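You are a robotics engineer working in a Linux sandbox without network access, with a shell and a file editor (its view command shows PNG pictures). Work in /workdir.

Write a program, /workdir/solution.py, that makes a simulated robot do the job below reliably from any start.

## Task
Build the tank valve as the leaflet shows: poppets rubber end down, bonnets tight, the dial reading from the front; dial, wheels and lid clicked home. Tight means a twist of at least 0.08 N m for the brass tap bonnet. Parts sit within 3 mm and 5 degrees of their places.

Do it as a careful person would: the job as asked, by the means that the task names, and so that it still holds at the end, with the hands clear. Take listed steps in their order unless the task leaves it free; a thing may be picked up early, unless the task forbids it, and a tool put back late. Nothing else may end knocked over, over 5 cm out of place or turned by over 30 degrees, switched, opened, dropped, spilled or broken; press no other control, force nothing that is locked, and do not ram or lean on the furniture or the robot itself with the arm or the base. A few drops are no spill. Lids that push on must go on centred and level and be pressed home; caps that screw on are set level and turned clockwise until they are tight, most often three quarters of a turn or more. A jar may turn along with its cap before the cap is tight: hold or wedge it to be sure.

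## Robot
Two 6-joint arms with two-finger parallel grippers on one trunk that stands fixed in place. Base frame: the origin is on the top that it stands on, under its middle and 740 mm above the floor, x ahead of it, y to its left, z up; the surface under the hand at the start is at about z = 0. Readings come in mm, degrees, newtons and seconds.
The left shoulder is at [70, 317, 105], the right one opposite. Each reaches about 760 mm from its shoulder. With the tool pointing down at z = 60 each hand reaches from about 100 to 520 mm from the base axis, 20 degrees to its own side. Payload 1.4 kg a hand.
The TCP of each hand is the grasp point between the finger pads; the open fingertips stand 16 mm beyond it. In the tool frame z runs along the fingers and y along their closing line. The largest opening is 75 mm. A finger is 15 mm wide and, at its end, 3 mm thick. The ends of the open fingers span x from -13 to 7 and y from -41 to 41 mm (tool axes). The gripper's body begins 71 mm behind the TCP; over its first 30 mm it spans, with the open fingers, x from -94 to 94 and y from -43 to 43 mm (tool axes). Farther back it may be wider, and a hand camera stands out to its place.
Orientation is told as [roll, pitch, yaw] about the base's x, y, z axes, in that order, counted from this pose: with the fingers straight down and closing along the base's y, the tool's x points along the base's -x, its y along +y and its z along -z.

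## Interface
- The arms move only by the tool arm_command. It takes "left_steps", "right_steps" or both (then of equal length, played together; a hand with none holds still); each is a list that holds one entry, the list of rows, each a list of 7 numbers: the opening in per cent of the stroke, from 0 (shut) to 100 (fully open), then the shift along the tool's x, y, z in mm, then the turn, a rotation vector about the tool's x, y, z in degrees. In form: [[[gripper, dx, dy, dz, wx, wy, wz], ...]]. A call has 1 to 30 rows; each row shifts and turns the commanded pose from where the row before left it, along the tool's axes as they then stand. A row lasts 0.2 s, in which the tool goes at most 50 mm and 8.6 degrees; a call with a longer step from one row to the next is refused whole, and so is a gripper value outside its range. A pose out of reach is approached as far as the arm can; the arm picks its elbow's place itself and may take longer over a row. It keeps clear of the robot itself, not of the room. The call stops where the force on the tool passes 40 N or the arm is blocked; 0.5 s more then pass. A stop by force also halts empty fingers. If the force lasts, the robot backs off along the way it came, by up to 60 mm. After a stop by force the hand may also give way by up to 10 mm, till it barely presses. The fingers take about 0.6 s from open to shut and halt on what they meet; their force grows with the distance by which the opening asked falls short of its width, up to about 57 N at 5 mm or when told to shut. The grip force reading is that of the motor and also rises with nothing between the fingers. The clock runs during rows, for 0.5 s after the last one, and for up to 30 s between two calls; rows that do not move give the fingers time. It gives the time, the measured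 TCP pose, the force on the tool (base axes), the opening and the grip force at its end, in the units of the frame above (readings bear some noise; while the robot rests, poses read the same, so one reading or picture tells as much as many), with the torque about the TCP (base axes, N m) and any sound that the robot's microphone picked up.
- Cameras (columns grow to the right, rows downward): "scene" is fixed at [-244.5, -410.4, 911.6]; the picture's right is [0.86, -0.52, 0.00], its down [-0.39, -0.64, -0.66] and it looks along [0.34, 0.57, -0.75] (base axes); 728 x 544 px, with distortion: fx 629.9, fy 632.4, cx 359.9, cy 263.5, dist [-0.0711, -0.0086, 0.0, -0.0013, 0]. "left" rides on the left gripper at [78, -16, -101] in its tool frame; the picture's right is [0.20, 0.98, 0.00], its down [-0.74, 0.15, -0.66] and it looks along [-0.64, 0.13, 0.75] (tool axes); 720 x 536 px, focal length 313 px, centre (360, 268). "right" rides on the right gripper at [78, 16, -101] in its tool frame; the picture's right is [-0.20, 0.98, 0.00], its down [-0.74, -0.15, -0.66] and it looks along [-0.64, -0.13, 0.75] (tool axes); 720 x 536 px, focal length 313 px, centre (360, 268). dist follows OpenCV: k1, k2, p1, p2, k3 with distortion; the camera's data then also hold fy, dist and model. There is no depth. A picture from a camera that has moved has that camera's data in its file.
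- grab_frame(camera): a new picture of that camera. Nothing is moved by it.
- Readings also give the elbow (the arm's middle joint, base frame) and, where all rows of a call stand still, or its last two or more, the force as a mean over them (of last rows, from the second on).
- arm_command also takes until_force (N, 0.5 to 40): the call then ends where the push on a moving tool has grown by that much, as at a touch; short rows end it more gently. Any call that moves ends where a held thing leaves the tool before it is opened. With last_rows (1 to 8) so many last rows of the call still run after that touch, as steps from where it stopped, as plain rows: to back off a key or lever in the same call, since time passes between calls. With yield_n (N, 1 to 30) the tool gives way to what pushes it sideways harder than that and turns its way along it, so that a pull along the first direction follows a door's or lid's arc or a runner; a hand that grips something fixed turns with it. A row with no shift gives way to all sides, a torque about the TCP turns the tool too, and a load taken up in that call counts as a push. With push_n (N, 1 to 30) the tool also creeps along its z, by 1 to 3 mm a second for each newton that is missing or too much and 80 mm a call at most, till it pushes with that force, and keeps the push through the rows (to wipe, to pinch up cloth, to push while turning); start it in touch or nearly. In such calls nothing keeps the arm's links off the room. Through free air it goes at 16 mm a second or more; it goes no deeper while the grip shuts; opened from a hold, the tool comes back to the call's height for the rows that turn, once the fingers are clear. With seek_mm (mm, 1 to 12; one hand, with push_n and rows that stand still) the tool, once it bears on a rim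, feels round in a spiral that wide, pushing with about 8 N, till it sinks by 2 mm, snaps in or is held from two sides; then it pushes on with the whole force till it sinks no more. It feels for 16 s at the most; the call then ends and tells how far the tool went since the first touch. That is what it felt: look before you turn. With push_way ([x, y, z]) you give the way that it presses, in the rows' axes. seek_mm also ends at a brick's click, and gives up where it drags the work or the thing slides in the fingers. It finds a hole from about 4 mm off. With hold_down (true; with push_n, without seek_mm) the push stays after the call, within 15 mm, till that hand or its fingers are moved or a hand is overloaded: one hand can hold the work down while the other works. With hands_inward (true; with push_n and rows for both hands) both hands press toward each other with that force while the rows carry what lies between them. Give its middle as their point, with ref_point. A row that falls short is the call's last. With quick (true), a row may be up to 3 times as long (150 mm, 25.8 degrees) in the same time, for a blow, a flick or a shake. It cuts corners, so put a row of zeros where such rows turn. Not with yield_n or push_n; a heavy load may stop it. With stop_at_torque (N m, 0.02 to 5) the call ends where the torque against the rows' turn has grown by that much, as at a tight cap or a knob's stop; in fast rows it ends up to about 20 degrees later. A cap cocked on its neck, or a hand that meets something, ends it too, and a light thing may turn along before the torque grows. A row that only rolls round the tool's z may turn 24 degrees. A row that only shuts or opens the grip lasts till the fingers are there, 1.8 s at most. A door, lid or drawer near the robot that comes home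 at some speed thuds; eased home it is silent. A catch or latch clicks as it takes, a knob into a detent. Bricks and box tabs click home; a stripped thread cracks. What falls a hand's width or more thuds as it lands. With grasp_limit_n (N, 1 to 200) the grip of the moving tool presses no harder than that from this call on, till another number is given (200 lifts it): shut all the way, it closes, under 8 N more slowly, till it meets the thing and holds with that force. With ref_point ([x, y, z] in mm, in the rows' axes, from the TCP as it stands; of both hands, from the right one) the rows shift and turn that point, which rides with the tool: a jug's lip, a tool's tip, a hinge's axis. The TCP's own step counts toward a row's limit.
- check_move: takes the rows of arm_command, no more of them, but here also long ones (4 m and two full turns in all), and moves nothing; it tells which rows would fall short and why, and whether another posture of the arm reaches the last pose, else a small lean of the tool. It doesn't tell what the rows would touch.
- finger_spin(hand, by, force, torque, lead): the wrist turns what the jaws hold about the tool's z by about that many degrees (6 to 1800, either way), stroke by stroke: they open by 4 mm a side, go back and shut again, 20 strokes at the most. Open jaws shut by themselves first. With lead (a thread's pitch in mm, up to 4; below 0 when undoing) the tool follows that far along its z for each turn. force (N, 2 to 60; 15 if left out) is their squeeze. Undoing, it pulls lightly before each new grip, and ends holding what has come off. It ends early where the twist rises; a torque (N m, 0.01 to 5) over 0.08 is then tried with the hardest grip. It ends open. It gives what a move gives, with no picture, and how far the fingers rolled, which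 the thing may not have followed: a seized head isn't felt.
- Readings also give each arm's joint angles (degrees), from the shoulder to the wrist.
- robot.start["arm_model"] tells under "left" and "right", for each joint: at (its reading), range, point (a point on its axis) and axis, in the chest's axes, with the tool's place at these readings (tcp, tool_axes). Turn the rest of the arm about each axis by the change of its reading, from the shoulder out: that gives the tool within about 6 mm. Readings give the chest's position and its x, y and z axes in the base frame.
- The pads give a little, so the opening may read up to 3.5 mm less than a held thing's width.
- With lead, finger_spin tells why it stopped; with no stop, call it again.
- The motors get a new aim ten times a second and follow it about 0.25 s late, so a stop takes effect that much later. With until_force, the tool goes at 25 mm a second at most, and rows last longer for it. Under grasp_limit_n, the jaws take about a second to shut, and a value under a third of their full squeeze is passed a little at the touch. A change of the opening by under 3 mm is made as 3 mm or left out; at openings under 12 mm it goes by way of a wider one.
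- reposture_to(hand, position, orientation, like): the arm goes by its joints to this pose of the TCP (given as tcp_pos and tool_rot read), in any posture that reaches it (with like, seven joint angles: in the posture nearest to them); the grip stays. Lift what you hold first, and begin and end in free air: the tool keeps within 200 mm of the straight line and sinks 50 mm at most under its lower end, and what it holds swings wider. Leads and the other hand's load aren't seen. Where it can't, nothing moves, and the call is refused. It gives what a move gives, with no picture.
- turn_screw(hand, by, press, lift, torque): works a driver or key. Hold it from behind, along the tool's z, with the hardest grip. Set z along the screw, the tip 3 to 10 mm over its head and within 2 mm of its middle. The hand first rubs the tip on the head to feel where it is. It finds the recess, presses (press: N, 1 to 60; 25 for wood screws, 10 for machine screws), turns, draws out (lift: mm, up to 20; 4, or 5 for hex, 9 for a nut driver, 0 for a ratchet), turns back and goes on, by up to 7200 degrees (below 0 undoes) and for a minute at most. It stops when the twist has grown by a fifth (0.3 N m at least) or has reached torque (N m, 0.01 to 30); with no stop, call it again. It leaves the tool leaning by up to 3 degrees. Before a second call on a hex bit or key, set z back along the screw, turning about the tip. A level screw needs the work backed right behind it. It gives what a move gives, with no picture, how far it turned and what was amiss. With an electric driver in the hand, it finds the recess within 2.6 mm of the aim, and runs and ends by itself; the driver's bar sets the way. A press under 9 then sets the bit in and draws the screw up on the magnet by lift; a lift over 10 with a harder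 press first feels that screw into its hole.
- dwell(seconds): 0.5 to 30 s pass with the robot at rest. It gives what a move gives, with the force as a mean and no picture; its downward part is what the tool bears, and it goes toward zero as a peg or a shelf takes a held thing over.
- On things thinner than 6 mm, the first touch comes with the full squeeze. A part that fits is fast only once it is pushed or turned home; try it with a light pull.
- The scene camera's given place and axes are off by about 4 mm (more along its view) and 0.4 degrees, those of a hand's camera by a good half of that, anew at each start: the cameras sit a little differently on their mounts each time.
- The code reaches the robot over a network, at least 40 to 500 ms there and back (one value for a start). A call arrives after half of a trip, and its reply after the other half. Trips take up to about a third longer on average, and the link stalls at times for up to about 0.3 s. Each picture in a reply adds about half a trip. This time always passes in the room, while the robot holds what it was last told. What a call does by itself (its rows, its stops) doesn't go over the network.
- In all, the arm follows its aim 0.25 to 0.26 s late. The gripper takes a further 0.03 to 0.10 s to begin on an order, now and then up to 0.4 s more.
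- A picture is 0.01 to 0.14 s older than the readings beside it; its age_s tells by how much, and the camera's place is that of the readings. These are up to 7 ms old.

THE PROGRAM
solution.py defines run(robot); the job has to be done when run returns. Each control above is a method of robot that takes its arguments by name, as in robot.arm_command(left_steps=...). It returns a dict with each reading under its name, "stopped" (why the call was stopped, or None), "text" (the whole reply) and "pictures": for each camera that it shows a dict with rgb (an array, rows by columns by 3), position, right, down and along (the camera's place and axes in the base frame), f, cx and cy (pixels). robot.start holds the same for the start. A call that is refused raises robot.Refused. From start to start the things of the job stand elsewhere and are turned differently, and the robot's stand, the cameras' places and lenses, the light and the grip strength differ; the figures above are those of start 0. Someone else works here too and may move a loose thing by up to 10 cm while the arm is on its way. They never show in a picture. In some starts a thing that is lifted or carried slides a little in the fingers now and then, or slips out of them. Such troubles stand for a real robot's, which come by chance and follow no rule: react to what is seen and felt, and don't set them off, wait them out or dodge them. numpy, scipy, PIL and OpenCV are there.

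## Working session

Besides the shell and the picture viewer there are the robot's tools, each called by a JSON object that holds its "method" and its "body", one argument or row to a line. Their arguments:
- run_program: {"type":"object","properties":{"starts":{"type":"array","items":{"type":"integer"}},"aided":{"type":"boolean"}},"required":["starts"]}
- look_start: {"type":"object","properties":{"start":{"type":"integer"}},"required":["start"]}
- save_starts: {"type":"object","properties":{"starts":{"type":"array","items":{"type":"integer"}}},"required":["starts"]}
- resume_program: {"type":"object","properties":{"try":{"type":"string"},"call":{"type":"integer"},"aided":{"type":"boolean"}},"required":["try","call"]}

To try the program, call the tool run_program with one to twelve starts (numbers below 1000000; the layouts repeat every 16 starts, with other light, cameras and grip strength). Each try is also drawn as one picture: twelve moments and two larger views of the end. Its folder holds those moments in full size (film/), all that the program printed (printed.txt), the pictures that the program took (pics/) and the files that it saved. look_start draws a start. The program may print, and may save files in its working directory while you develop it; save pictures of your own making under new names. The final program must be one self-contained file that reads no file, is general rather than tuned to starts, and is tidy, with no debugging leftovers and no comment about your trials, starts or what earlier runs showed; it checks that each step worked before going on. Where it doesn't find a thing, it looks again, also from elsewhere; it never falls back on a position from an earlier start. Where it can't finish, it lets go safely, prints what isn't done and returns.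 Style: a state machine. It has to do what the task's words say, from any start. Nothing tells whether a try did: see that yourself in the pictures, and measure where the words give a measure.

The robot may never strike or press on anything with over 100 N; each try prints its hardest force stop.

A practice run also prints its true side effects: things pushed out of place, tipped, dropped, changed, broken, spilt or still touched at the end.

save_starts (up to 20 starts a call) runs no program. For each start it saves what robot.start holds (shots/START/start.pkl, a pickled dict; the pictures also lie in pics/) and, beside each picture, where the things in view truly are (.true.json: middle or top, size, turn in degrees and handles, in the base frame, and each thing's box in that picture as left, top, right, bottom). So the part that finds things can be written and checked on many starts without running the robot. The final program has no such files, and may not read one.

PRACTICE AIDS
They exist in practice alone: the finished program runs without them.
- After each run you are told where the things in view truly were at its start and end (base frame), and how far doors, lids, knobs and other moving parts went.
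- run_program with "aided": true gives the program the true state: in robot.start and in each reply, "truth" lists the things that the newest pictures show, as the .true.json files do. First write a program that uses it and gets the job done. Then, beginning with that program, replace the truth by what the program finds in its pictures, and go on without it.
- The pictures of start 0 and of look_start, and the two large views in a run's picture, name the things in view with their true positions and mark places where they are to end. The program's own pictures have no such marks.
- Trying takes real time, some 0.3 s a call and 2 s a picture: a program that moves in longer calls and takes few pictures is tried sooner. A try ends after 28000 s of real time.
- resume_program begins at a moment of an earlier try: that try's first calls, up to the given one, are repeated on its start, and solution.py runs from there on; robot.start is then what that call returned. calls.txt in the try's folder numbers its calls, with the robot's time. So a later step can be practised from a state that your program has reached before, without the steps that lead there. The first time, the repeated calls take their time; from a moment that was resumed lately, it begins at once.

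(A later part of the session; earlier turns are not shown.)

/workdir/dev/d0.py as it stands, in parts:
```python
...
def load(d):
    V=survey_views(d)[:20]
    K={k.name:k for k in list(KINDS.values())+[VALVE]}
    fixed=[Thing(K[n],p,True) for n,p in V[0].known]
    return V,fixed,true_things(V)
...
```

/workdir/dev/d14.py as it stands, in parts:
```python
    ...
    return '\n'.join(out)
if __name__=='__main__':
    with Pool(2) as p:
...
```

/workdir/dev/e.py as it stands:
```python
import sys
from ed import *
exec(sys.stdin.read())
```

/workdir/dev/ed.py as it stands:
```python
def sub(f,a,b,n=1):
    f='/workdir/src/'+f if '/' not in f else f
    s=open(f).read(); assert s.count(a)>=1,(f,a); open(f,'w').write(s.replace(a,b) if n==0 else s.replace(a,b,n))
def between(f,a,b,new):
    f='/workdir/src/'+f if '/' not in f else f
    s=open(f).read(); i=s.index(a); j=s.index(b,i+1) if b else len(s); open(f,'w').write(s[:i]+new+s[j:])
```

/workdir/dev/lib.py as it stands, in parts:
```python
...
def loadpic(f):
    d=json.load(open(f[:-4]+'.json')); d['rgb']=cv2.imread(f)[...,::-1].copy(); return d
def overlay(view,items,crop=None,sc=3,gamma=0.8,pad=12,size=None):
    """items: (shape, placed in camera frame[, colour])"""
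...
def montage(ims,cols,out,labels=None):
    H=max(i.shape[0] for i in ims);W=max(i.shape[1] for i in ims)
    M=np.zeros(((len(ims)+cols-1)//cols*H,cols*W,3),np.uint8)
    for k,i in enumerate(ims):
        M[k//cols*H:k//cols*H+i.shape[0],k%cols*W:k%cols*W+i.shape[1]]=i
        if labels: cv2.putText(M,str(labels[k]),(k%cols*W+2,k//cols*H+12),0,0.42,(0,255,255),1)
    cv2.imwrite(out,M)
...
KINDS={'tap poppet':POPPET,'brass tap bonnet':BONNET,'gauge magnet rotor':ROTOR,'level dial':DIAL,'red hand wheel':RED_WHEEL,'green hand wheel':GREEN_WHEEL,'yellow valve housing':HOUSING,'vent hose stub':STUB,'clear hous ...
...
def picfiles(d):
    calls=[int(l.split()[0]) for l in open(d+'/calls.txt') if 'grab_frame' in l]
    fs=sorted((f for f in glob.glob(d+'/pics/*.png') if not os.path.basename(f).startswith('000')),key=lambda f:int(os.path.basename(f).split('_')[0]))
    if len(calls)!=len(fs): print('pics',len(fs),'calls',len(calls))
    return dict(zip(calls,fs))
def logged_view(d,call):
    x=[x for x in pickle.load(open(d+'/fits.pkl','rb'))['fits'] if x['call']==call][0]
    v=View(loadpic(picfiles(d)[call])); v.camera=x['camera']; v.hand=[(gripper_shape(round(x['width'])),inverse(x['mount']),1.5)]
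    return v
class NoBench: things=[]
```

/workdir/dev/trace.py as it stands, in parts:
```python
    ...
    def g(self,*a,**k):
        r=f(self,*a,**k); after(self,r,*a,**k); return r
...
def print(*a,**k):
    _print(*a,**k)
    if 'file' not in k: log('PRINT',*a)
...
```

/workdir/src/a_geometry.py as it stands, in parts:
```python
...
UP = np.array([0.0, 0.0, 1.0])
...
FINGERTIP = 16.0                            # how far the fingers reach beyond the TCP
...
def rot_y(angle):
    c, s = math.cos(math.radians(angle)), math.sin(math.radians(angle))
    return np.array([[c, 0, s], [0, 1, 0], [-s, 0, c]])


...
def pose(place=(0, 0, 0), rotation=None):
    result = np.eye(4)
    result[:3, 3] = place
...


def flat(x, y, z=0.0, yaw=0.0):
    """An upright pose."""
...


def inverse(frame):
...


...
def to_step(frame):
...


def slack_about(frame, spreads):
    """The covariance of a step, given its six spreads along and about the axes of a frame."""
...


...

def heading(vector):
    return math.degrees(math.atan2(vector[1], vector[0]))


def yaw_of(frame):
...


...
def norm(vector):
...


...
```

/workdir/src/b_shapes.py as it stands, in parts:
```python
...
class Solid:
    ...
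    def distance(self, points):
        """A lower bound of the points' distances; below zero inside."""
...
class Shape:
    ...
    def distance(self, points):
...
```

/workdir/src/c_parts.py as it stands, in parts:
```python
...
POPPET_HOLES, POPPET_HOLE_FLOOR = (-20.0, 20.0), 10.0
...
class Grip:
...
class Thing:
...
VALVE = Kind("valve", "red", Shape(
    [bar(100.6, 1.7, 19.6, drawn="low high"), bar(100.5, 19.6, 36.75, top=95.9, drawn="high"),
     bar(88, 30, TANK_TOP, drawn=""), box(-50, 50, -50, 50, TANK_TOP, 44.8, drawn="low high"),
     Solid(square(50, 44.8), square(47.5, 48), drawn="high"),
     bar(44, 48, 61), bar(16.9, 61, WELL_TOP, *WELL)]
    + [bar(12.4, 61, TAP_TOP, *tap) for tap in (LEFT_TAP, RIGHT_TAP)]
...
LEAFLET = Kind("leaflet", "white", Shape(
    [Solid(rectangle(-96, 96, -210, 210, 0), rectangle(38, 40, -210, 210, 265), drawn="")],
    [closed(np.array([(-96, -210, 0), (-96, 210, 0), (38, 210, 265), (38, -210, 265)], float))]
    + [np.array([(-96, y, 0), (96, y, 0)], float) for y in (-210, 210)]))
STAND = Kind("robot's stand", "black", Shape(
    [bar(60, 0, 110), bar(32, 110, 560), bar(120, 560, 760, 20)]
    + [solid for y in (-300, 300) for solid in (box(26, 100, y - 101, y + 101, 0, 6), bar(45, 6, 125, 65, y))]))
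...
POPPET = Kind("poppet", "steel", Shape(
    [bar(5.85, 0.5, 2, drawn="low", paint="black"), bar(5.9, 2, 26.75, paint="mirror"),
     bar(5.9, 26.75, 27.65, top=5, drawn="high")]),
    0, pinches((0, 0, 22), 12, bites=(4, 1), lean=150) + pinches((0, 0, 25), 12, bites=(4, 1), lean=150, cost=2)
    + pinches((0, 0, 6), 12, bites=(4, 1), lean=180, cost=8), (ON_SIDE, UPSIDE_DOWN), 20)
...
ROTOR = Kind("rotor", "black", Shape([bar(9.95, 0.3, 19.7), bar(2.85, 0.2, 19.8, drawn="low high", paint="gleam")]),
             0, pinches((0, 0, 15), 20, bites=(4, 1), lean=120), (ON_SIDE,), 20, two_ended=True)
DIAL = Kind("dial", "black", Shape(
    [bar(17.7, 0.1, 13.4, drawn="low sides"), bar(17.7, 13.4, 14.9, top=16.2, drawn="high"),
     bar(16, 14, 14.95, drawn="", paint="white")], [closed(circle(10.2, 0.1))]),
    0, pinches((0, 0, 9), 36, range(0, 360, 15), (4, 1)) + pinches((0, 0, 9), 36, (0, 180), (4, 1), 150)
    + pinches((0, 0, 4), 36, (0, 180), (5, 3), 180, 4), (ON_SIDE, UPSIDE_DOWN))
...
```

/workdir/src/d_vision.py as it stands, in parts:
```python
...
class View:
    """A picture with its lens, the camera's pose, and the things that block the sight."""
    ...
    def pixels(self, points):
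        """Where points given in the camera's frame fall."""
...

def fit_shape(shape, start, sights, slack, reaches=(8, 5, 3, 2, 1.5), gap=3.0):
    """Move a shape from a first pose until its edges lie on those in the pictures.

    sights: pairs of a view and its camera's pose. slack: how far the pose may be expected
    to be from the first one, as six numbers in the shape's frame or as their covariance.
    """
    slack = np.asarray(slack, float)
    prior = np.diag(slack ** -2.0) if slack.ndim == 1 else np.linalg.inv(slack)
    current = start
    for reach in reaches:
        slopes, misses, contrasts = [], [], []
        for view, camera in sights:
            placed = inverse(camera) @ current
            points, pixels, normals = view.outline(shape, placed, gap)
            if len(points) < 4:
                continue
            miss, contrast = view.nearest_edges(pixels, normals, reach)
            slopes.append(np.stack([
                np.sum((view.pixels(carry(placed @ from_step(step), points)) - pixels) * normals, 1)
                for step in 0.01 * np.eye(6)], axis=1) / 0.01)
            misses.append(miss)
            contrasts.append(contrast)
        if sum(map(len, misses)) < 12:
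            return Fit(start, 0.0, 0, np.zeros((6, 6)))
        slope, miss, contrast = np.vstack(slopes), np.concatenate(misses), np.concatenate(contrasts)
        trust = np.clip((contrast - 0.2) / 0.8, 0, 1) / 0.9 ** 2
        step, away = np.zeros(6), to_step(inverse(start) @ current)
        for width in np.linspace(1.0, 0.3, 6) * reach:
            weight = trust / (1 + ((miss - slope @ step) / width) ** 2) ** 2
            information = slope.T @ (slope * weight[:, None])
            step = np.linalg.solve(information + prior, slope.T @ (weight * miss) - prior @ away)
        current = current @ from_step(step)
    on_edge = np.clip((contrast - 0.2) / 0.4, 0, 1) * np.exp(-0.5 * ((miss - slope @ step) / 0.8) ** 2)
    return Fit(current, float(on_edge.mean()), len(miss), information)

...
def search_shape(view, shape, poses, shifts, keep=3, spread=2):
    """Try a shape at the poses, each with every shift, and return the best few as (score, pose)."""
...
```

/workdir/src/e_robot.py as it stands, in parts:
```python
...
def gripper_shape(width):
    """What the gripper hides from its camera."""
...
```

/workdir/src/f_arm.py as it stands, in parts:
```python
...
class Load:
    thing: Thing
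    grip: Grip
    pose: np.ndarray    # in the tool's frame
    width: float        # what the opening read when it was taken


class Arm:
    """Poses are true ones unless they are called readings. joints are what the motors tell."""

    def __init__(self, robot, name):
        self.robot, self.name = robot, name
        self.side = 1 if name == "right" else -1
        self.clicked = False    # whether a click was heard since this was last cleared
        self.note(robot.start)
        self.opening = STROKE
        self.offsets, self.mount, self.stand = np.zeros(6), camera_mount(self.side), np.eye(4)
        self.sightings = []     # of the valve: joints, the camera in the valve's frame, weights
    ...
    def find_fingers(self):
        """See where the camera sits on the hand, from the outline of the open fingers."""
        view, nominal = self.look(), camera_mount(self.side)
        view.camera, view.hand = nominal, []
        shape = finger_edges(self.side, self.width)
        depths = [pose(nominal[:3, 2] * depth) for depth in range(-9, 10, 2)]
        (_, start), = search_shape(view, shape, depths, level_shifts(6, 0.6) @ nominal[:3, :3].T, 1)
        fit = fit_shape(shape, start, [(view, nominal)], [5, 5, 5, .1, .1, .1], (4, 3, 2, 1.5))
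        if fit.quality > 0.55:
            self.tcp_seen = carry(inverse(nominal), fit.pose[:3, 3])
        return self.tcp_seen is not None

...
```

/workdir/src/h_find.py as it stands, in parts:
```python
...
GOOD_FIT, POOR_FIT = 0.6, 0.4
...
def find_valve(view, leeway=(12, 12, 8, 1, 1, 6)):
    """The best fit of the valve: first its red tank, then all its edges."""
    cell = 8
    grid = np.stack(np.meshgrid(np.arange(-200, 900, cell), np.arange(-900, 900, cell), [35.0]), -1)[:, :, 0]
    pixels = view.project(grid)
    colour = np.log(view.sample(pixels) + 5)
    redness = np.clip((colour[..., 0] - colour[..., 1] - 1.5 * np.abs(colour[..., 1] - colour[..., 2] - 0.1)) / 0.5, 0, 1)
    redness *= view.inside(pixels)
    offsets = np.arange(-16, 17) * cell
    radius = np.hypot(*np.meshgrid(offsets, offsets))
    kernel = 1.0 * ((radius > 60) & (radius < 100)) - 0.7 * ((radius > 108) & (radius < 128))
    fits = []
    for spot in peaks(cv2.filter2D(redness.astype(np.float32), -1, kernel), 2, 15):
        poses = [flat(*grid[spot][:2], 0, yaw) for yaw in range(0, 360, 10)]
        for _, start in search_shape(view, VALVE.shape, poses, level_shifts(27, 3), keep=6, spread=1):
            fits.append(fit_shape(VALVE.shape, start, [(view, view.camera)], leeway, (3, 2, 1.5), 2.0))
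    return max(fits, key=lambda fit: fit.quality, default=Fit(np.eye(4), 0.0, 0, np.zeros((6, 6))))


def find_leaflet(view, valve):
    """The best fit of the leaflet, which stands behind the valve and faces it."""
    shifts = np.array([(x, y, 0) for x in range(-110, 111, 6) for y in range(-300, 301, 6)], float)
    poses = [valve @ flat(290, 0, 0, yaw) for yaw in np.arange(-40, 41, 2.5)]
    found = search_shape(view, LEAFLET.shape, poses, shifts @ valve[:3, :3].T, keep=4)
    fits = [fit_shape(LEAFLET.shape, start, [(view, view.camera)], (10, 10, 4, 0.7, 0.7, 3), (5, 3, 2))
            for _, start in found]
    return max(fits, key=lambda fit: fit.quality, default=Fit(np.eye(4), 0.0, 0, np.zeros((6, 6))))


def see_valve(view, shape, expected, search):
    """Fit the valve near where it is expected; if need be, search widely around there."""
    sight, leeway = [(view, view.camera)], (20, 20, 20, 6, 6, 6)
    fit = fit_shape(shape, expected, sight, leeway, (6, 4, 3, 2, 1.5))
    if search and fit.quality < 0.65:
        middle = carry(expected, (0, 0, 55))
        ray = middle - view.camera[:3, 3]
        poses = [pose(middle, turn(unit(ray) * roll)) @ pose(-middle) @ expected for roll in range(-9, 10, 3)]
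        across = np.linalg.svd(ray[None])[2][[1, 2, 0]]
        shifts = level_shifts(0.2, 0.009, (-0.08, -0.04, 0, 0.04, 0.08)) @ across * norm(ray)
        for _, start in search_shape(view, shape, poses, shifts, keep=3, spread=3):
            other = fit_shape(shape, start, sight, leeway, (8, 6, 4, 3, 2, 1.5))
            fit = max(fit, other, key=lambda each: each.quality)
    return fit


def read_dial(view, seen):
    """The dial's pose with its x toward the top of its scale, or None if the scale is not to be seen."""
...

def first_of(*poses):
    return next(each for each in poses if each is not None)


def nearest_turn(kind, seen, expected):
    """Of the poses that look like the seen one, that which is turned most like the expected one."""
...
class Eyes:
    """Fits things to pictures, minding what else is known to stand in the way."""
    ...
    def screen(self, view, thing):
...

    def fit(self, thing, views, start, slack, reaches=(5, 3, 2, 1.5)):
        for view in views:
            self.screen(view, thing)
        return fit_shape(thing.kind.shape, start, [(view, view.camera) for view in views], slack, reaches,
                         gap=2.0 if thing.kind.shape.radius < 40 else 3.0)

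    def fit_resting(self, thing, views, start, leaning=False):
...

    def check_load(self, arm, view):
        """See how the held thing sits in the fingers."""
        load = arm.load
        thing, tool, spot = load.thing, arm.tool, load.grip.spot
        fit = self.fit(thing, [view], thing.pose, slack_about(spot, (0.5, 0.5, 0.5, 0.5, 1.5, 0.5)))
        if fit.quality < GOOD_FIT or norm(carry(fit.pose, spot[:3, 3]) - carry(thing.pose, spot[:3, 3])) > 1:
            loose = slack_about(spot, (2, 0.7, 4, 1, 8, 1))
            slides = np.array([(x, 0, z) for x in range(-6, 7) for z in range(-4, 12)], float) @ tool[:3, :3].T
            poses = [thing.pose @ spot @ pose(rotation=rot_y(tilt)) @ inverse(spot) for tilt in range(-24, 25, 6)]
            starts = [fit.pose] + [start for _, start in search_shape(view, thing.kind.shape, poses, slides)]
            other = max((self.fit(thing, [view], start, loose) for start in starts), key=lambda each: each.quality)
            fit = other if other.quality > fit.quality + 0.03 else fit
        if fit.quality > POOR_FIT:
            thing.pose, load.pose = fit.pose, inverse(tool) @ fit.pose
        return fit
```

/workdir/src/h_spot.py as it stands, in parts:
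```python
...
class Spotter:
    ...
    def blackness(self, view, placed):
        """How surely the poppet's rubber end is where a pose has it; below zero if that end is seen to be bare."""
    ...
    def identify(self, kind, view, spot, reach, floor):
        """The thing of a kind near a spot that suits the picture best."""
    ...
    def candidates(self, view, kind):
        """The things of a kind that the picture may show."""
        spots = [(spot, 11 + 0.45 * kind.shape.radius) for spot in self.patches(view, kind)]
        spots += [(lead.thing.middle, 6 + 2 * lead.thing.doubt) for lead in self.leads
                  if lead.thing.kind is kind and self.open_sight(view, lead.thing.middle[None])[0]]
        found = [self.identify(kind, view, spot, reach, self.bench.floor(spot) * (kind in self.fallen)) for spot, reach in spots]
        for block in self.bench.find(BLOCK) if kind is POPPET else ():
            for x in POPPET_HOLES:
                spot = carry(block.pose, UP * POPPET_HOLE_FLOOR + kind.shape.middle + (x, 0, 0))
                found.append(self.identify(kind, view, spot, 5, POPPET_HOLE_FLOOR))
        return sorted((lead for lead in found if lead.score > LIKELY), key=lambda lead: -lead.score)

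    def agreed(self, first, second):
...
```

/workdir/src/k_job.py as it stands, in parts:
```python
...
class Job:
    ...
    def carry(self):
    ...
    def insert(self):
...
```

View /workdir/v/a.png

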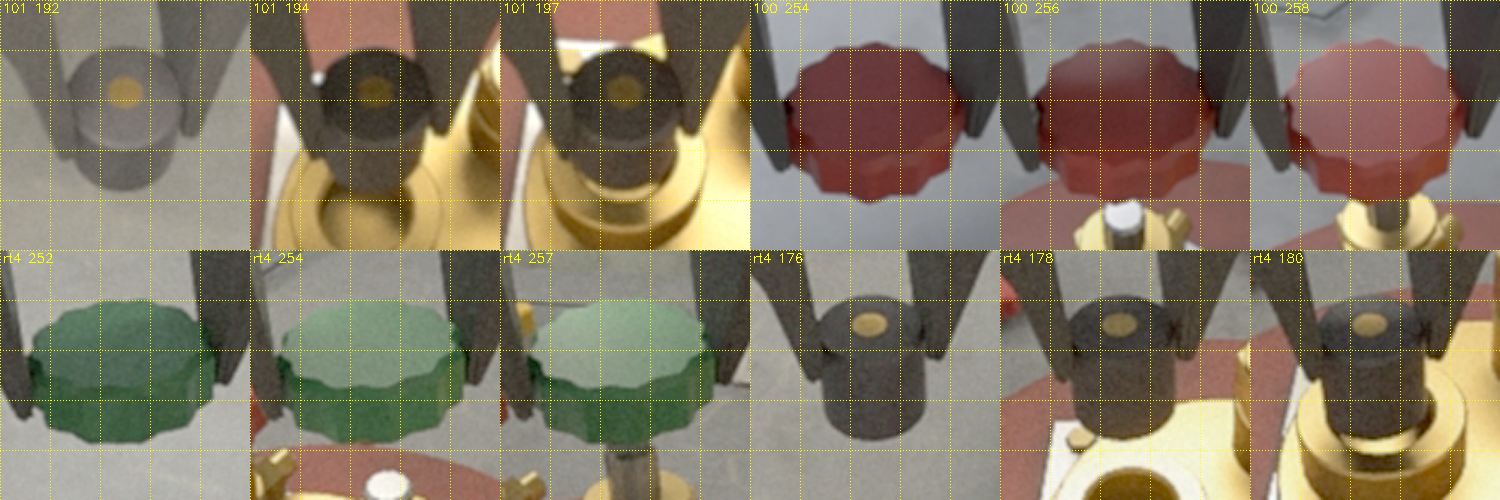

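```bash
cd /workdir && cat > dev/ih.py <<'E'
"""in-hand dataset: sequences of 'load' views per carry"""
from lib import *
K={k.name:k for k in list(KINDS.values())+[VALVE,STAND]}
def carries(pat='/workdir/runs/01[3-7]_*'):
    out=[]
    for d in sorted(glob.glob(pat)):
        if not os.path.exists(d+'/fits.pkl'): continue
        P=picfiles(d); F=pickle.load(open(d+'/fits.pkl','rb'))['fits']; seq=None; conf=None
        for x in F:
            x['file']=P.get(x['call']); x['run']=d.split('/')[-1]
            if x['tag']=='confirm': seq=None; conf=x
            if x['tag']=='load':
                if seq is None: seq=[]; out.append(seq)
                x['tool']=x['camera']@inverse(x['mount']); x['held']=inverse(x['tool'])@x['pose']; seq.append(x)
    return out
def hview(x):
    v=View(loadpic(x['file'])); v.camera=x['camera']; v.hand=[(gripper_shape(round(x['width'])),inverse(x['mount']),1.5)]; return v
if __name__=='__main__':
    C=carries(); print(len(C))
    E=Eyes(NoBench())
    for s in C:
        if len(s)<2 or not eval(sys.argv[1],dict(k=s[0]['kind'],r=s[0]['run'])): continue
        kind=K[s[0]['kind']]; row=[]; held=s[0]['held']
        if 'wheel' in kind.name and s[0]['run']<'016': held=held@flat(0,0,0,15)
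        for x in s[:4]:
            v=hview(x); th=Thing(kind,x['tool']@held); spot=inverse(held)@pose((0,0,12))
            f=E.fit(th,[v],th.pose,slack_about(spot,(.5,.5,.5,.5,1.5,.5))); g=E.fit(th,[v],th.pose,slack_about(spot,(2,.7,4,1,8,1)))
            st=lambda f:to_step(inverse(spot)@inverse(th.pose)@f.pose@spot)[[0,2,4]].round(1)
            row.append(f"{x['call']}: {f.quality:.2f}{st(f)} {g.quality:.2f}{st(g)}")
        print(s[0]['run'][:3]+s[0]['run'][9:],kind.name[:7],' | '.join(row).replace('  ',' '))
E
OMP_NUM_THREADS=1 python3 dev/ih.py "'wheel' in k or k=='rotor' or k=='dial'" | cut -c1-230
```

```text
139
015100 rotor 210: 0.72[-0.3 0.  0.8] 0.88[-2.1 3.1 3.1] | 212: 0.70[-0.3 -0.  0.6] 0.87[-2.2 3.3 2.8] | 214: 0.65[-0.3 0.  1.3] 0.73[-1.4 1.9 2.4]
015100 dial 228: 0.99[ 0.1 -0.1 0. ] 0.99[ 0.1 -0.1 0. ] | 230: 0.92[0. 0. 0.2] 0.92[0. 0.1 0.2] | 232: 0.89[ 0.1 -0.2 -0.1] 0.90[ 0.3 -0.4 -0. ]
015100 red whe 254: 0.80[-0.1 -0.1 0.2] 0.80[-0.1 -0.1 0.3] | 256: 0.81[ 0.1 -0.2 -3.2] 0.83[ 0.2 -0.3 -3.4] | 258: 0.81[ 0.2 -0.2 -3.8] 0.82[ 0.2 -0.1 -4. ]
015101 rotor 192: 0.90[-0.  0. -0.2] 0.89[-0.1 0.1 -0.2] | 194: 0.56[-0.6 -0.4 3.2] 0.78[-3.  3.9 6. ] | 197: 0.66[-0.1 0. -0.8] 0.71[-1.3 2.1 -0.5] | 201: 0.67[-0.  0.2 0.3] 0.72[-2.9 3.7 5.7]
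015102 rotor 187: 0.81[-0.1 0. -0.4] 0.86[-1.2 1.9 0.1] | 190: 0.81[-0.1 0.1 -0. ] 0.84[-0.8 1.3 0.3] | 192: 0.84[-0.  0.2 0.4] 0.84[-0.3 0.7 0.4]
015102 dial 209: 0.87[ 0.2 -1.1 -1.8] 0.96[ 1.2 -2.5 -1.4] | 211: 0.94[ 0.1 -0.4 -0.5] 0.95[ 0.3 -0.6 -0.4] | 213: 0.93[ 0.2 -0.3 -0.2] 0.94[ 0.3 -0.6 -0.1]
015102 red whe 228: 0.83[-0. -0. 1.] 0.84[ 0.1 -0.1 1.1] | 230: 0.77[ 0. -0.1 0.7] 0.78[ 0.2 -0.3 1. ] | 232: 0.79[ 0. -0.1 0.7] 0.79[ 0.4 -0.6 1.1]
015102 green w 248: 0.74[-0.1 -0.1 -0.2] 0.74[-0.1 -0.2 -0.1] | 250: 0.87[-0.2 0.1 -0. ] 0.87[-0.4 0.4 -0.3] | 252: 0.84[-0.1 -0.1 -0.1] 0.84[ 0.1 -0.3 -0.1]
01597 rotor 167: 0.90[-0.1 0.1 -0.3] 0.90[-0.2 0.3 -0.2] | 169: 0.87[-0.1 0.2 -0.1] 0.88[-0.5 0.8 0. ] | 171: 0.89[-0.  0.1 -0.3] 0.89[-0.2 0.3 -0.2]
01597 dial 184: 0.97[ 0.4 -0.5 0.3] 0.98[ 0.6 -0.7 0.4] | 186: 0.97[ 0.3 -0.4 0.3] 0.97[ 0.6 -0.7 0.5] | 189: 0.93[ 0.4 -0.4 0.3] 0.94[ 0.7 -0.8 0.6]
01597 red whe 210: 0.90[-0.2 0.1 0.2] 0.89[-0.4 0.3 0.1] | 212: 0.80[-0.2 0.1 0.4] 0.80[-0.3 0.2 0.3] | 215: 0.88[-0.1 -0.  0.3] 0.88[-0.1 0.  0.2]
01597 green w 231: 0.87[ 0.7 -2. -0.8] 0.93[ 1.3 -2.9 -0.1] | 234: 0.76[ 0.5 -1.8 0. ] 0.81[ 1.3 -2.8 0.8] | 236: 0.76[ 0.6 -1.7 -0.1] 0.83[ 1.3 -2.8 0.7] | 240: 0.65[ 0.4 -1.3 0.4] 0.83[ 1.4 -3.  0.5]
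01599 rotor 205: 0.88[-0.1 0.1 -0.3] 0.88[-0.4 0.5 -0.3] | 207: 0.88[-0.1 0.1 -0.3] 0.88[-0.4 0.5 -0.3] | 209: 0.86[-0.1 0.1 -0.1] 0.86[-0.5 0.7 -0.1]
01599 dial 257: 0.99[ 0.1 -0.  0.1] 0.99[ 0.1 -0.1 0.1] | 259: 0.96[ 0.1 -0.1 0. ] 0.96[ 0.2 -0.3 0.1] | 261: 0.94[ 0.1 -0.3 -0.1] 0.95[ 0.3 -0.5 -0.1]
01599 red whe 283: 0.88[-0.1 -0.1 0.2] 0.88[-0.1 -0.1 0.3] | 285: 0.88[-0.4 -0.5 -2.4] 0.91[-0.4 -0.4 -2.6] | 287: 0.87[-0.4 -0.4 -2.4] 0.89[-0.4 -0.5 -2.6]
```

```bash
cd /workdir && python3 - <<'E'
s=open('dev/ih.py').read()
s=s.replace("if x['tag']=='confirm': seq=None; conf=x","if x['tag'] in('confirm','check') or x['tag']=='load' and seq and (seq[0]['kind']!=x['kind'] or x['call']>seq[-1]['call']+12): seq=None")
open('dev/ih.py','w').write(s)
E
cat > dev/ih2.py <<'E'
"""image-plane change of the held part between the first and the second view (ECC-free: loose fit with depth frozen)"""
from ih import *
E=Eyes(NoBench())
for s in carries():
    if len(s)<2: continue
    kind=K[s[0]['kind']]; held=s[0]['held']; row=[]
    for x in s[:3]:
        v=hview(x); th=Thing(kind,x['tool']@held); spot=inverse(held)@pose((0,0,12))
        cands=[th.pose@flat(0,0,0,15)] if 'wheel' in kind.name and not row else []
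        g=max((E.fit(th,[v],p,slack_about(spot,(1,.5,1.5,1,5,1))) for p in [th.pose]+cands),key=lambda f:f.quality)
        if not row: held=inverse(x['tool'])@g.pose; row.append((g.quality,np.zeros(6))); continue
        row.append((g.quality,to_step(inverse(spot)@inverse(th.pose)@g.pose@spot)))
    d=row[1][1]
    if np.abs(d[:3]).max()>0.7 or np.abs(d[3:]).max()>1.5 or row[1][0]<.6: print(s[0]['run'][:3]+'_'+s[0]['run'][9:],kind.name,s[0]['call'],' | '.join(f'{q:.2f} {d.round(1)}' for q,d in row[1:]),'first %.2f'%row[0][0])
print(len([s for s in carries() if len(s)>1]))
E
OMP_NUM_THREADS=1 python3 dev/ih2.py | cut -c1-200
```

```text
013_1 poppet 77 0.87 [ 0.6 -0.1  0.4  0.2 -2.7  0. ] | 0.86 [ 0.6 -0.1  0.6  0.4 -2.4  0. ] first 0.88
013_1 rotor 155 0.84 [-0.6 -0.2  0.9 -0.1  0.2  0. ] | 0.86 [-0.5 -0.1  0.9 -0.2  0.8  0. ] first 0.85
013_1 dial 172 0.87 [ 0.7  0.3 -1.6 -0.5 -0.6  0.1] | 0.92 [ 0.2  0.  -0.3 -0.1  0.1  0.1] first 0.97
013_1 lid 298 0.80 [0.2 0.  1.3 1.  0.  2.2] | 0.81 [0.2 0.  1.3 1.1 0.  2.2] first 0.79
013_2 bonnet 97 0.82 [ 0.6  0.1  0.7 -0.3 -2.8 -0.1] | 0.81 [ 0.6  0.1  0.8 -0.2 -2.8 -0.1] first 0.80
013_4 poppet 60 0.92 [ 0.5 -0.1 -0.7 -0.1 -0.2  0. ] | 0.82 [-0.1  0.1  0.  -0.6 -1.9  0.2] first 0.90
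013_4 bonnet 140 0.79 [ 0.6 -0.1 -0.8 -0.2  1.2  0.4] | 0.77 [ 0.7 -0.1 -0.9 -0.1  0.9  0.4] first 0.75
013_4 rotor 176 0.86 [-1.4  0.   0.7  0.1  4.4 -0. ] | 0.70 [-0.4 -0.1  0.4 -0.3 -0.1  0.1] first 0.77
013_4 hose stub 305 0.83 [ 1.  -0.1  1.8  1.   1.   0.2] | 0.83 [ 1.  -0.1  1.9  1.2  1.1  0.3] first 0.78
015_100 bonnet 174 0.73 [ 1.  -0.2 -1.2 -0.1  0.7  0. ] | 0.69 [ 0.9 -0.2 -1.1 -0.1  0.6 -0. ] first 0.74
015_100 rotor 210 0.86 [-0.8 -0.2  1.3  0.   0.4  0. ] | 0.72 [-0.2 -0.1  0.3 -0.1  0.1  0. ] first 0.82
015_100 red wheel 254 0.83 [ 0.3  0.1 -0.1 -0.2 -3.7  1.2] | 0.82 [ 0.3  0.1 -0.  -0.2 -4.3  1. ] first 0.80
015_101 poppet 78 0.83 [-0.2  0.1  0.2  0.3 -1.5 -0. ] | 0.77 [ 0.1  0.1  0.2  0.  -0.1 -0. ] first 0.78
015_101 bonnet 149 0.79 [ 0.3 -0.1  0.3  0.4  2.4  0.5] | 0.74 [ 0.2  0.1  0.1  0.1  1.6 -0. ] first 0.76
015_101 rotor 192 0.64 [-1.1  0.1  0.7 -0.5  5.4 -0.1] | 0.69 [-0.8 -0.2  1.4  0.2 -0.5  0.1] first 0.90
015_102 bonnet 88 0.74 [ 0.  -0.   1.1 -0.1 -1.6 -0.5] | 0.75 [ 0.3 -0.1  0.8  0.  -1.4 -0.5] first 0.74
015_102 bonnet 123 0.89 [ 0.5 -0.  -0.7 -0.1 -0.2 -0.2] first 0.75
015_102 bonnet 149 0.74 [ 1.5 -0.2 -2.4 -0.  -1.2 -0.5] | 0.77 [ 1.5 -0.2 -2.5 -0.1 -1.  -0.4] first 0.82
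015_102 dial 209 0.95 [-0.6 -0.2  1.5  0.1  1.2 -0. ] | 0.94 [-0.5 -0.1  1.5 -0.4  1.4  0.1] first 0.96
015_102 hose stub 380 0.88 [ 3.4  2.4 -6.4 -0.4 -1.6  0.2] first 0.72
015_99 bonnet 130 0.46 [ 0.5 -0.  -0.6 -0.2  2.6 -0.3] | 0.46 [ 0.4 -0.1 -0.5 -0.1  1.7 -0.2] first 0.82
015_99 bonnet 169 0.79 [ 0.8  0.   0.6 -0.2  0.1  0.5] | 0.75 [ 0.9  0.1  0.3 -0.3 -0.1  0.7] first 0.80
015_99 red wheel 283 0.91 [-0.3  0.1 -0.4  0.3 -2.8 -1.8] | 0.89 [-0.2  0.1 -0.4  0.4 -2.8 -1.7] first 0.88
75
```

```bash
cd /workdir && python3 dev/e.py <<'E'
sub('d_vision.py','''def fit_shape(shape, start, sights, slack, reaches=(8, 5, 3, 2, 1.5), gap=3.0):
    """Move a shape from a first pose until its edges lie on those in the pictures.

    sights: pairs of a view and its camera's pose. slack: how far the pose may be expected
    to be from the first one, as six numbers in the shape's frame or as their covariance.
    """
    slack = np.asarray(slack, float)
    prior = np.diag(slack ** -2.0) if slack.ndim == 1 else np.linalg.inv(slack)
    current = start
    for reach in reaches:
        slopes, misses, contrasts = [], [], []
        for view, camera in sights:
            placed = inverse(camera) @ current
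''','''def fit_shape(shape, start, views, slack, reaches=(8, 5, 3, 2, 1.5), gap=3.0, expected=None):
    """Move a shape from a first pose until its edges lie on those in the pictures.

    slack: how far the pose may be from the expected one (or else from the first one), as six
    numbers in the shape's frame or as their covariance. reaches: in pixels, one for each round.
    """
    slack = np.asarray(slack, float)
    prior = np.diag(slack ** -2.0) if slack.ndim == 1 else np.linalg.inv(slack)
    current, expected = start, first_of(expected, start)
    for reach in reaches:
        slopes, misses, contrasts = [], [], []
        for view in views:
            placed = inverse(view.camera) @ current
''')
sub('d_vision.py','to_step(inverse(start) @ current)','to_step(inverse(expected) @ current)')
sub('f_arm.py','fit_shape(shape, start, [(view, nominal)], ','fit_shape(shape, start, [view], ')
sub('h_find.py','''fit_shape(VALVE.shape, start, [(view, view.camera)], leeway''','''fit_shape(VALVE.shape, start, [view], leeway''')
sub('h_find.py','''fit_shape(LEAFLET.shape, start, [(view, view.camera)], ''','''fit_shape(LEAFLET.shape, start, [view], ''')
sub('h_find.py','''    sight, leeway = [(view, view.camera)], (20, 20, 20, 6, 6, 6)
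    fit = fit_shape(shape, expected, sight, leeway''','''    leeway = (20, 20, 20, 6, 6, 6)
    fit = fit_shape(shape, expected, [view], leeway''')
sub('h_find.py','''fit_shape(shape, start, sight, leeway''','''fit_shape(shape, start, [view], leeway''')
sub('h_find.py','''def first_of(*poses):
    return next(each for each in poses if each is not None)


''','')
sub('a_geometry.py','''def heading(vector):''','''def first_of(*poses):
    return next(each for each in poses if each is not None)


def heading(vector):''')
sub('h_find.py','''    def fit(self, thing, views, start, slack, reaches=(5, 3, 2, 1.5)):
        for view in views:
            self.screen(view, thing)
        return fit_shape(thing.kind.shape, start, [(view, view.camera) for view in views], slack, reaches,
                         gap=2.0 if thing.kind.shape.radius < 40 else 3.0)
''','''    def fit(self, thing, views, start, slack, expected=None):
        for view in views:
            self.screen(view, thing)
        shape = thing.kind.shape
        return fit_shape(shape, start, views, slack, (5, 3, 2, 1.5), 2.0 if shape.radius < 40 else 3.0, expected)
''')
between('h_find.py','''    def check_load(self, arm, view):''',None,'''    def fit_load(self, arm, view, aside):
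        """Fit the held thing. It may have slid up or down and tilted about the pinch, and may be a
        little aside of where it was taken. One camera tells next to nothing of its distance."""
        load, tool = arm.load, arm.tool
        thing, expected, pinch = load.thing, tool @ load.taken, tool @ load.pinch
        along = lambda way: pinch @ pose(rotation=rot_y(heading((way @ tool[:3, :3])[::-2])))
        sight, plumb = along(pinch[:3, 3] - view.camera[:3, 3]), along(-UP)
        slack = (slack_about(inverse(expected) @ sight, (aside, 0.5, 0.25, 0.7, 1, 0.7))
                 + slack_about(inverse(expected) @ plumb, (0, 0, 1.5, 0, 3, 0.5)))
        fit = self.fit(thing, [view], thing.pose, slack, expected)
        if fit.quality < GOOD_FIT + 0.1:
            slides = np.array([x * sight[:3, 0] + z * plumb[:3, 2] for x in range(-2, 3) for z in range(-8, 9)])
            poses = [pinch @ pose(rotation=rot_y(tilt)) @ inverse(pinch) @ expected for tilt in range(-16, 17, 4)]
            for _, start in search_shape(view, thing.kind.shape, poses, slides):
                other = self.fit(thing, [view], start, slack, expected)
                fit = other if other.quality > fit.quality + 0.05 else fit
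        return fit
''')
sub('f_arm.py','''    pose: np.ndarray    # in the tool's frame
    width: float        # what the opening read when it was taken
''','''    pose: np.ndarray    # in the tool's frame
    taken: np.ndarray   # the same when it was taken
    width: float        # what the opening read then

    @property
    def pinch(self):
        return pose((0, 0, FINGERTIP - self.grip.bite))

    @property
    def slide(self):
        """How far it has shifted and turned at the pinch since it was taken."""
        step = to_step(inverse(self.pinch) @ self.pose @ inverse(self.taken) @ self.pinch)
        return norm(step[:3]), norm(step[3:])
''')
sub('h_spot.py','''                found.append(self.identify(kind, view, spot, 5, POPPET_HOLE_FLOOR))
''','''                found.append(self.identify(kind, view, spot, 5, POPPET_HOLE_FLOOR))
                found[-1].score *= 1.3      # little of it shows there, but it is a likely place
''')
E
cat > dev/ih3.py <<'E'
"""new fit_load on the logged carries"""
from ih import *
E=Eyes(NoBench()); S=Spotter(NoBench(),E); NoBench.within=lambda s,p:np.ones(p.shape[:-1],bool)
class A: pass
for s in carries():
    if len(s)<2: continue
    kind=K[s[0]['kind']]; held=s[0]['held']; row=[]; a=A(); bad=False
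    if 'wheel' in kind.name:
        v=hview(s[0]); held=max((held,held@flat(0,0,0,15)),key=lambda h:E.fit(Thing(kind,s[0]['tool']@h),[v],s[0]['tool']@h,[.5]*6).quality)
    a.load=Load(Thing(kind,None),Grip(None,4,0,0),held,held,0)
    for k,x in enumerate(s[:4]):
        v=hview(x); a.tool=x['tool']; a.load.thing.pose=a.tool@a.load.pose
        f=E.fit_load(a,v,0.3 if k else 1.0); a.load.pose=inverse(a.tool)@f.pose
        d=to_step(inverse(a.load.pinch)@a.load.pose@inverse(a.load.taken)@a.load.pinch)
        if k==0: a.load.taken=a.load.pose
        extra=''
        if kind is POPPET: E.screen(v,a.load.thing); extra=' blk %.2f/%.2f'%(S.blackness(v,f.pose),S.blackness(v,f.pose@kind.end_over_end)); bad|=S.blackness(v,f.pose@kind.end_over_end)>0
        if kind is DIAL: r=read_dial(v,f.pose); extra=' dial %s'%(r is not None and round(yaw_of(inverse(f.pose)@r),1)); bad=True
        row.append(f'{f.quality:.2f} {d[[0,2,4]].round(1)}{extra}'); bad|=np.abs(d[:3]).max()>.8 or np.abs(d[3:]).max()>2 or f.quality<.65
    if bad: print(s[0]['run'][:3]+'_'+s[0]['run'][9:],kind.name,s[0]['call'],' | '.join(row).replace('  ',' '))
E
OMP_NUM_THREADS=1 python3 dev/ih3.py | cut -c1-220
```

```text
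013_1 poppet 59 0.87 [ 0.1 -0.1 0. ] blk 0.00/0.01 | 0.86 [-0. -0.1 -0.4] blk 0.00/0.29 | 0.80 [0. 0.1 0.1] blk 0.00/0.32
013_1 poppet 77 0.88 [ 0. -0.1 0. ] blk 0.00/0.70 | 0.85 [ 0.1 1.1 -2.4] blk 0.00/-0.17 | 0.86 [ 0.1 1.4 -2.1] blk 0.00/-0.17
013_1 rotor 155 0.79 [-0.7 0.6 -0.6] | 0.84 [ 0.1 1.2 -4.1] | 0.83 [ 0.2 1. -3.9]
013_1 dial 172 0.97 [ 0.3 -0.4 0.3] dial -0.0 | 0.94 [ 0. -0.  0.1] dial -0.0 | 0.93 [ 0.1 -0.2 0. ] dial -0.0
013_1 green wheel 212 0.92 [ 1.6 -3.2 -0.4] | 0.81 [ 0.2 -0.2 0.7] | 0.81 [ 0.2 -0.2 0.6] | 0.79 [ 0.3 -0.4 -0.1]
013_1 lid 298 0.79 [-0. -0. -0.1] | 0.80 [0.3 1.2 0.1] | 0.81 [0.3 1.1 0.2]
013_2 poppet 78 0.86 [-0. -0.  0.1] blk 0.00/0.07 | 0.86 [-0.  0. -0.4] blk 0.00/-0.26 | 0.82 [-0.  0.2 -0.1] blk 0.00/-0.27
013_2 bonnet 97 0.80 [ 0.1 -0.1 0.1] | 0.80 [ 0.4 1.2 -2.5] | 0.80 [ 0.4 1.1 -2.6]
013_4 rotor 176 0.73 [-0.2 -0.4 -1.6] | 0.72 [-0.2 -0.7 2.4] | 0.69 [-0.3 -0.8 3.9]
013_4 dial 205 0.98 [ 0.3 -0.4 0.2] dial -0.0 | 0.98 [0. 0.1 0.2] dial -0.0 | 0.94 [ 0. -0.1 0. ] dial 0.5
013_4 hose stub 305 0.78 [-0.1 0.1 -0.3] | 0.83 [0.8 2.1 1.2] | 0.82 [0.8 2.1 1.2]
013_8 poppet 57 0.87 [-0.1 0.1 0. ] blk 0.00/0.49 | 0.86 [-0.  0.1 0.6] blk 0.00/0.37 | 0.79 [-0.  0.2 0.5] blk 0.00/0.38
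013_8 poppet 79 0.90 [ 0. -0.1 0.1] blk 0.00/0.17 | 0.90 [ 0. -0.1 -0.3] blk 0.00/0.65 | 0.85 [ 0.1 -0.1 0.3] blk 0.00/0.66
015_100 bonnet 174 0.74 [-0.  0. -0.1] | 0.72 [ 0.8 -0.8 1. ] | 0.69 [ 0.7 -0.8 0.7]
015_100 dial 228 0.99 [ 0.1 -0.1 0. ] dial 0.5 | 0.92 [-0.  0.1 0.1] dial -0.0 | 0.89 [ 0. -0.1 -0.1] dial -0.0
015_100 red wheel 254 0.80 [-0.1 -0.1 0.3] | 0.83 [ 0.1 0.1 -3.8] | 0.82 [ 0.1 0.2 -4.4]
015_101 poppet 60 0.79 [ 0.1 -0.1 0.1] blk 0.00/0.23 | 0.68 [ 0.  0.1 -0.2] blk 0.00/-0.29 | 0.78 [ 0. -0.1 -0.1] blk 0.00/-0.30
015_101 poppet 78 0.77 [ 0.2 -0.3 0.1] blk 0.00/-0.29 | 0.83 [-0.  0. -1.7] blk 0.00/0.28 | 0.77 [ 0.  0.3 -0.1] blk 0.00/0.22
015_101 bonnet 149 0.74 [ 0.2 -0.3 -0.2] | 0.79 [ 0.7 -0.3 2.4] | 0.73 [ 0.5 -0.3 1.6]
015_101 rotor 192 0.90 [-0.1 0.1 -0.2] | 0.58 [ 0. -1.5 3.9] | 0.81 [-0.  0.3 9.6] | 0.64 [-0.1 0.2 8.7]
015_102 poppet 53 0.85 [ 0. -0.2 0.1] blk 0.00/0.37 | 0.86 [-0. -0.1 -0.5] blk 0.00/0.61 | 0.80 [0. 0.2 0.8] blk 0.99/0.63
015_102 bonnet 88 0.73 [ 0.1 -0.1 -0.1] | 0.74 [ 0.1 0.9 -1.7] | 0.74 [ 0.2 0.9 -1.4]
015_102 dial 209 0.93 [ 0.7 -1.8 -1.7] dial -0.5 | 0.94 [-0.  0.6 1.5] dial -0.5 | 0.93 [0. 0.7 1.7] dial -0.0
015_102 hose stub 380 0.70 [-2.7 5.4 1.4] | 0.72 [ 1.9 -4. -0.9]
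015_104 poppet 88 0.88 [ 0. -0. -0.] blk 0.00/0.14 | 0.86 [ 0. -0. -0.] blk 0.00/0.52 | 0.81 [0. 0.2 0.4] blk 0.00/0.47 | 0.68 [-0.1 -0.1 -2.1] blk 0.00/0.48
015_96 poppet 84 0.80 [ 0. -0.1 0.1] blk 0.00/0.05 | 0.80 [ 0. -0.2 0. ] blk 0.04/-0.27 | 0.81 [ 0. -0.2 -0.1] blk 0.13/-0.27
015_97 poppet 51 0.91 [ 0.2 -0.3 -0.1] blk 0.00/0.14 | 0.87 [ 0.1 -0.1 0.1] blk 0.00/0.36 | 0.81 [0. 0.1 0.6] blk 0.00/0.42
015_97 poppet 69 0.87 [ 0. -0. -0.] blk 0.00/-0.30 | 0.86 [-0. -0. -0.4] blk 0.00/0.24 | 0.84 [0. 0.1 0.4] blk 0.00/0.18
015_97 dial 184 0.98 [ 0.5 -0.6 0.4] dial -0.0 | 0.97 [ 0.1 -0.1 0.1] dial -0.0 | 0.93 [ 0.1 -0.1 0.1] dial -0.0
015_97 green wheel 231 0.92 [ 1.3 -2.8 -0.2] | 0.82 [ 0.1 -0.  0.7] | 0.83 [ 0.1 -0.  0.6] | 0.83 [ 0.2 -0.2 0.5]
015_99 poppet 88 0.95 [ 0.1 -0.2 -0. ] blk 0.15/0.64 | 0.87 [ 0. -0. -0.1] blk 0.08/0.74 | 0.87 [0. 0.1 0.5] blk 1.05/0.83 | 0.78 [0. 0.1 0.7] blk 0.00/0.85
015_99 poppet 109 0.89 [ 0.1 -0.2 -0.1] blk 0.00/0.64 | 0.89 [ 0. -0.1 -0.1] blk 0.00/-0.25 | 0.86 [ 0.  0.1 -0.1] blk 0.00/-0.28
015_99 bonnet 130 0.82 [ 0. -0.1 -0.2] | 0.83 [ 1.1 2.3 -0.1] | 0.84 [1.1 2.4 0.6]
015_99 bonnet 169 0.80 [ 1. -1.5 0.1] | 0.79 [0.8 0.6 0.2] | 0.75 [ 0.8 0.5 -0.3]
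015_99 dial 257 0.99 [ 0.1 -0.  0.1] dial -0.5 | 0.96 [ 0. -0.1 -0.1] dial 0.0 | 0.94 [ 0.1 -0.2 -0.2] dial 0.0
015_99 red wheel 283 0.88 [-0.1 -0.1 0.3] | 0.90 [-0.1 -0.6 -2.7] | 0.89 [-0.1 -0.6 -2.7]
```

```bash
cd /workdir && cat > /tmp/q.py <<'E'
import sys; sys.path.insert(0,'dev')
from ih import *
E=Eyes(NoBench()); ims=[];labs=[]
class A: pass
for s in carries():
    if s[0]['kind']!='rotor' or len(s)<3 or (s[0]['run'],s[0]['call']) not in (('015_start101',192),('013_start1',155),('013_start4',176),('015_start100',210)): continue
    kind=ROTOR; held=s[0]['held']; a=A(); a.load=Load(Thing(kind,None),Grip(None,4,0,0),held,held,0); crop=None
    for k,x in enumerate(s[:3]):
        v=hview(x); a.tool=x['tool']; a.load.thing.pose=a.tool@a.load.pose
        f=E.fit_load(a,v,0.3 if k else 1.0); a.load.pose=inverse(a.tool)@f.pose
        if k==0: a.load.taken=a.load.pose
        if crop is None: u=v.pixels(carry(inverse(x['camera'])@x['pose'],(0,0,10))); crop=np.r_[u-42,u+42].astype(int)
        ims.append(overlay(v,[(kind.shape,inverse(x['mount'])@held),(kind.shape,inverse(x['mount'])@a.load.pose,(0,0,255))][:1+(k>0)],crop,size=370,gamma=.5)[::-1,::-1]); labs.append(f"{x['run']} {x['call']} {f.quality:.2f}")
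montage([ims[i] for i in (0,3,6,9,1,4,7,10,2,5,8,11)],4,'v/a.png',[labs[i] for i in (0,3,6,9,1,4,7,10,2,5,8,11)])
E
OMP_NUM_THREADS=1 python3 /tmp/q.py
```

```text
(no output)
```

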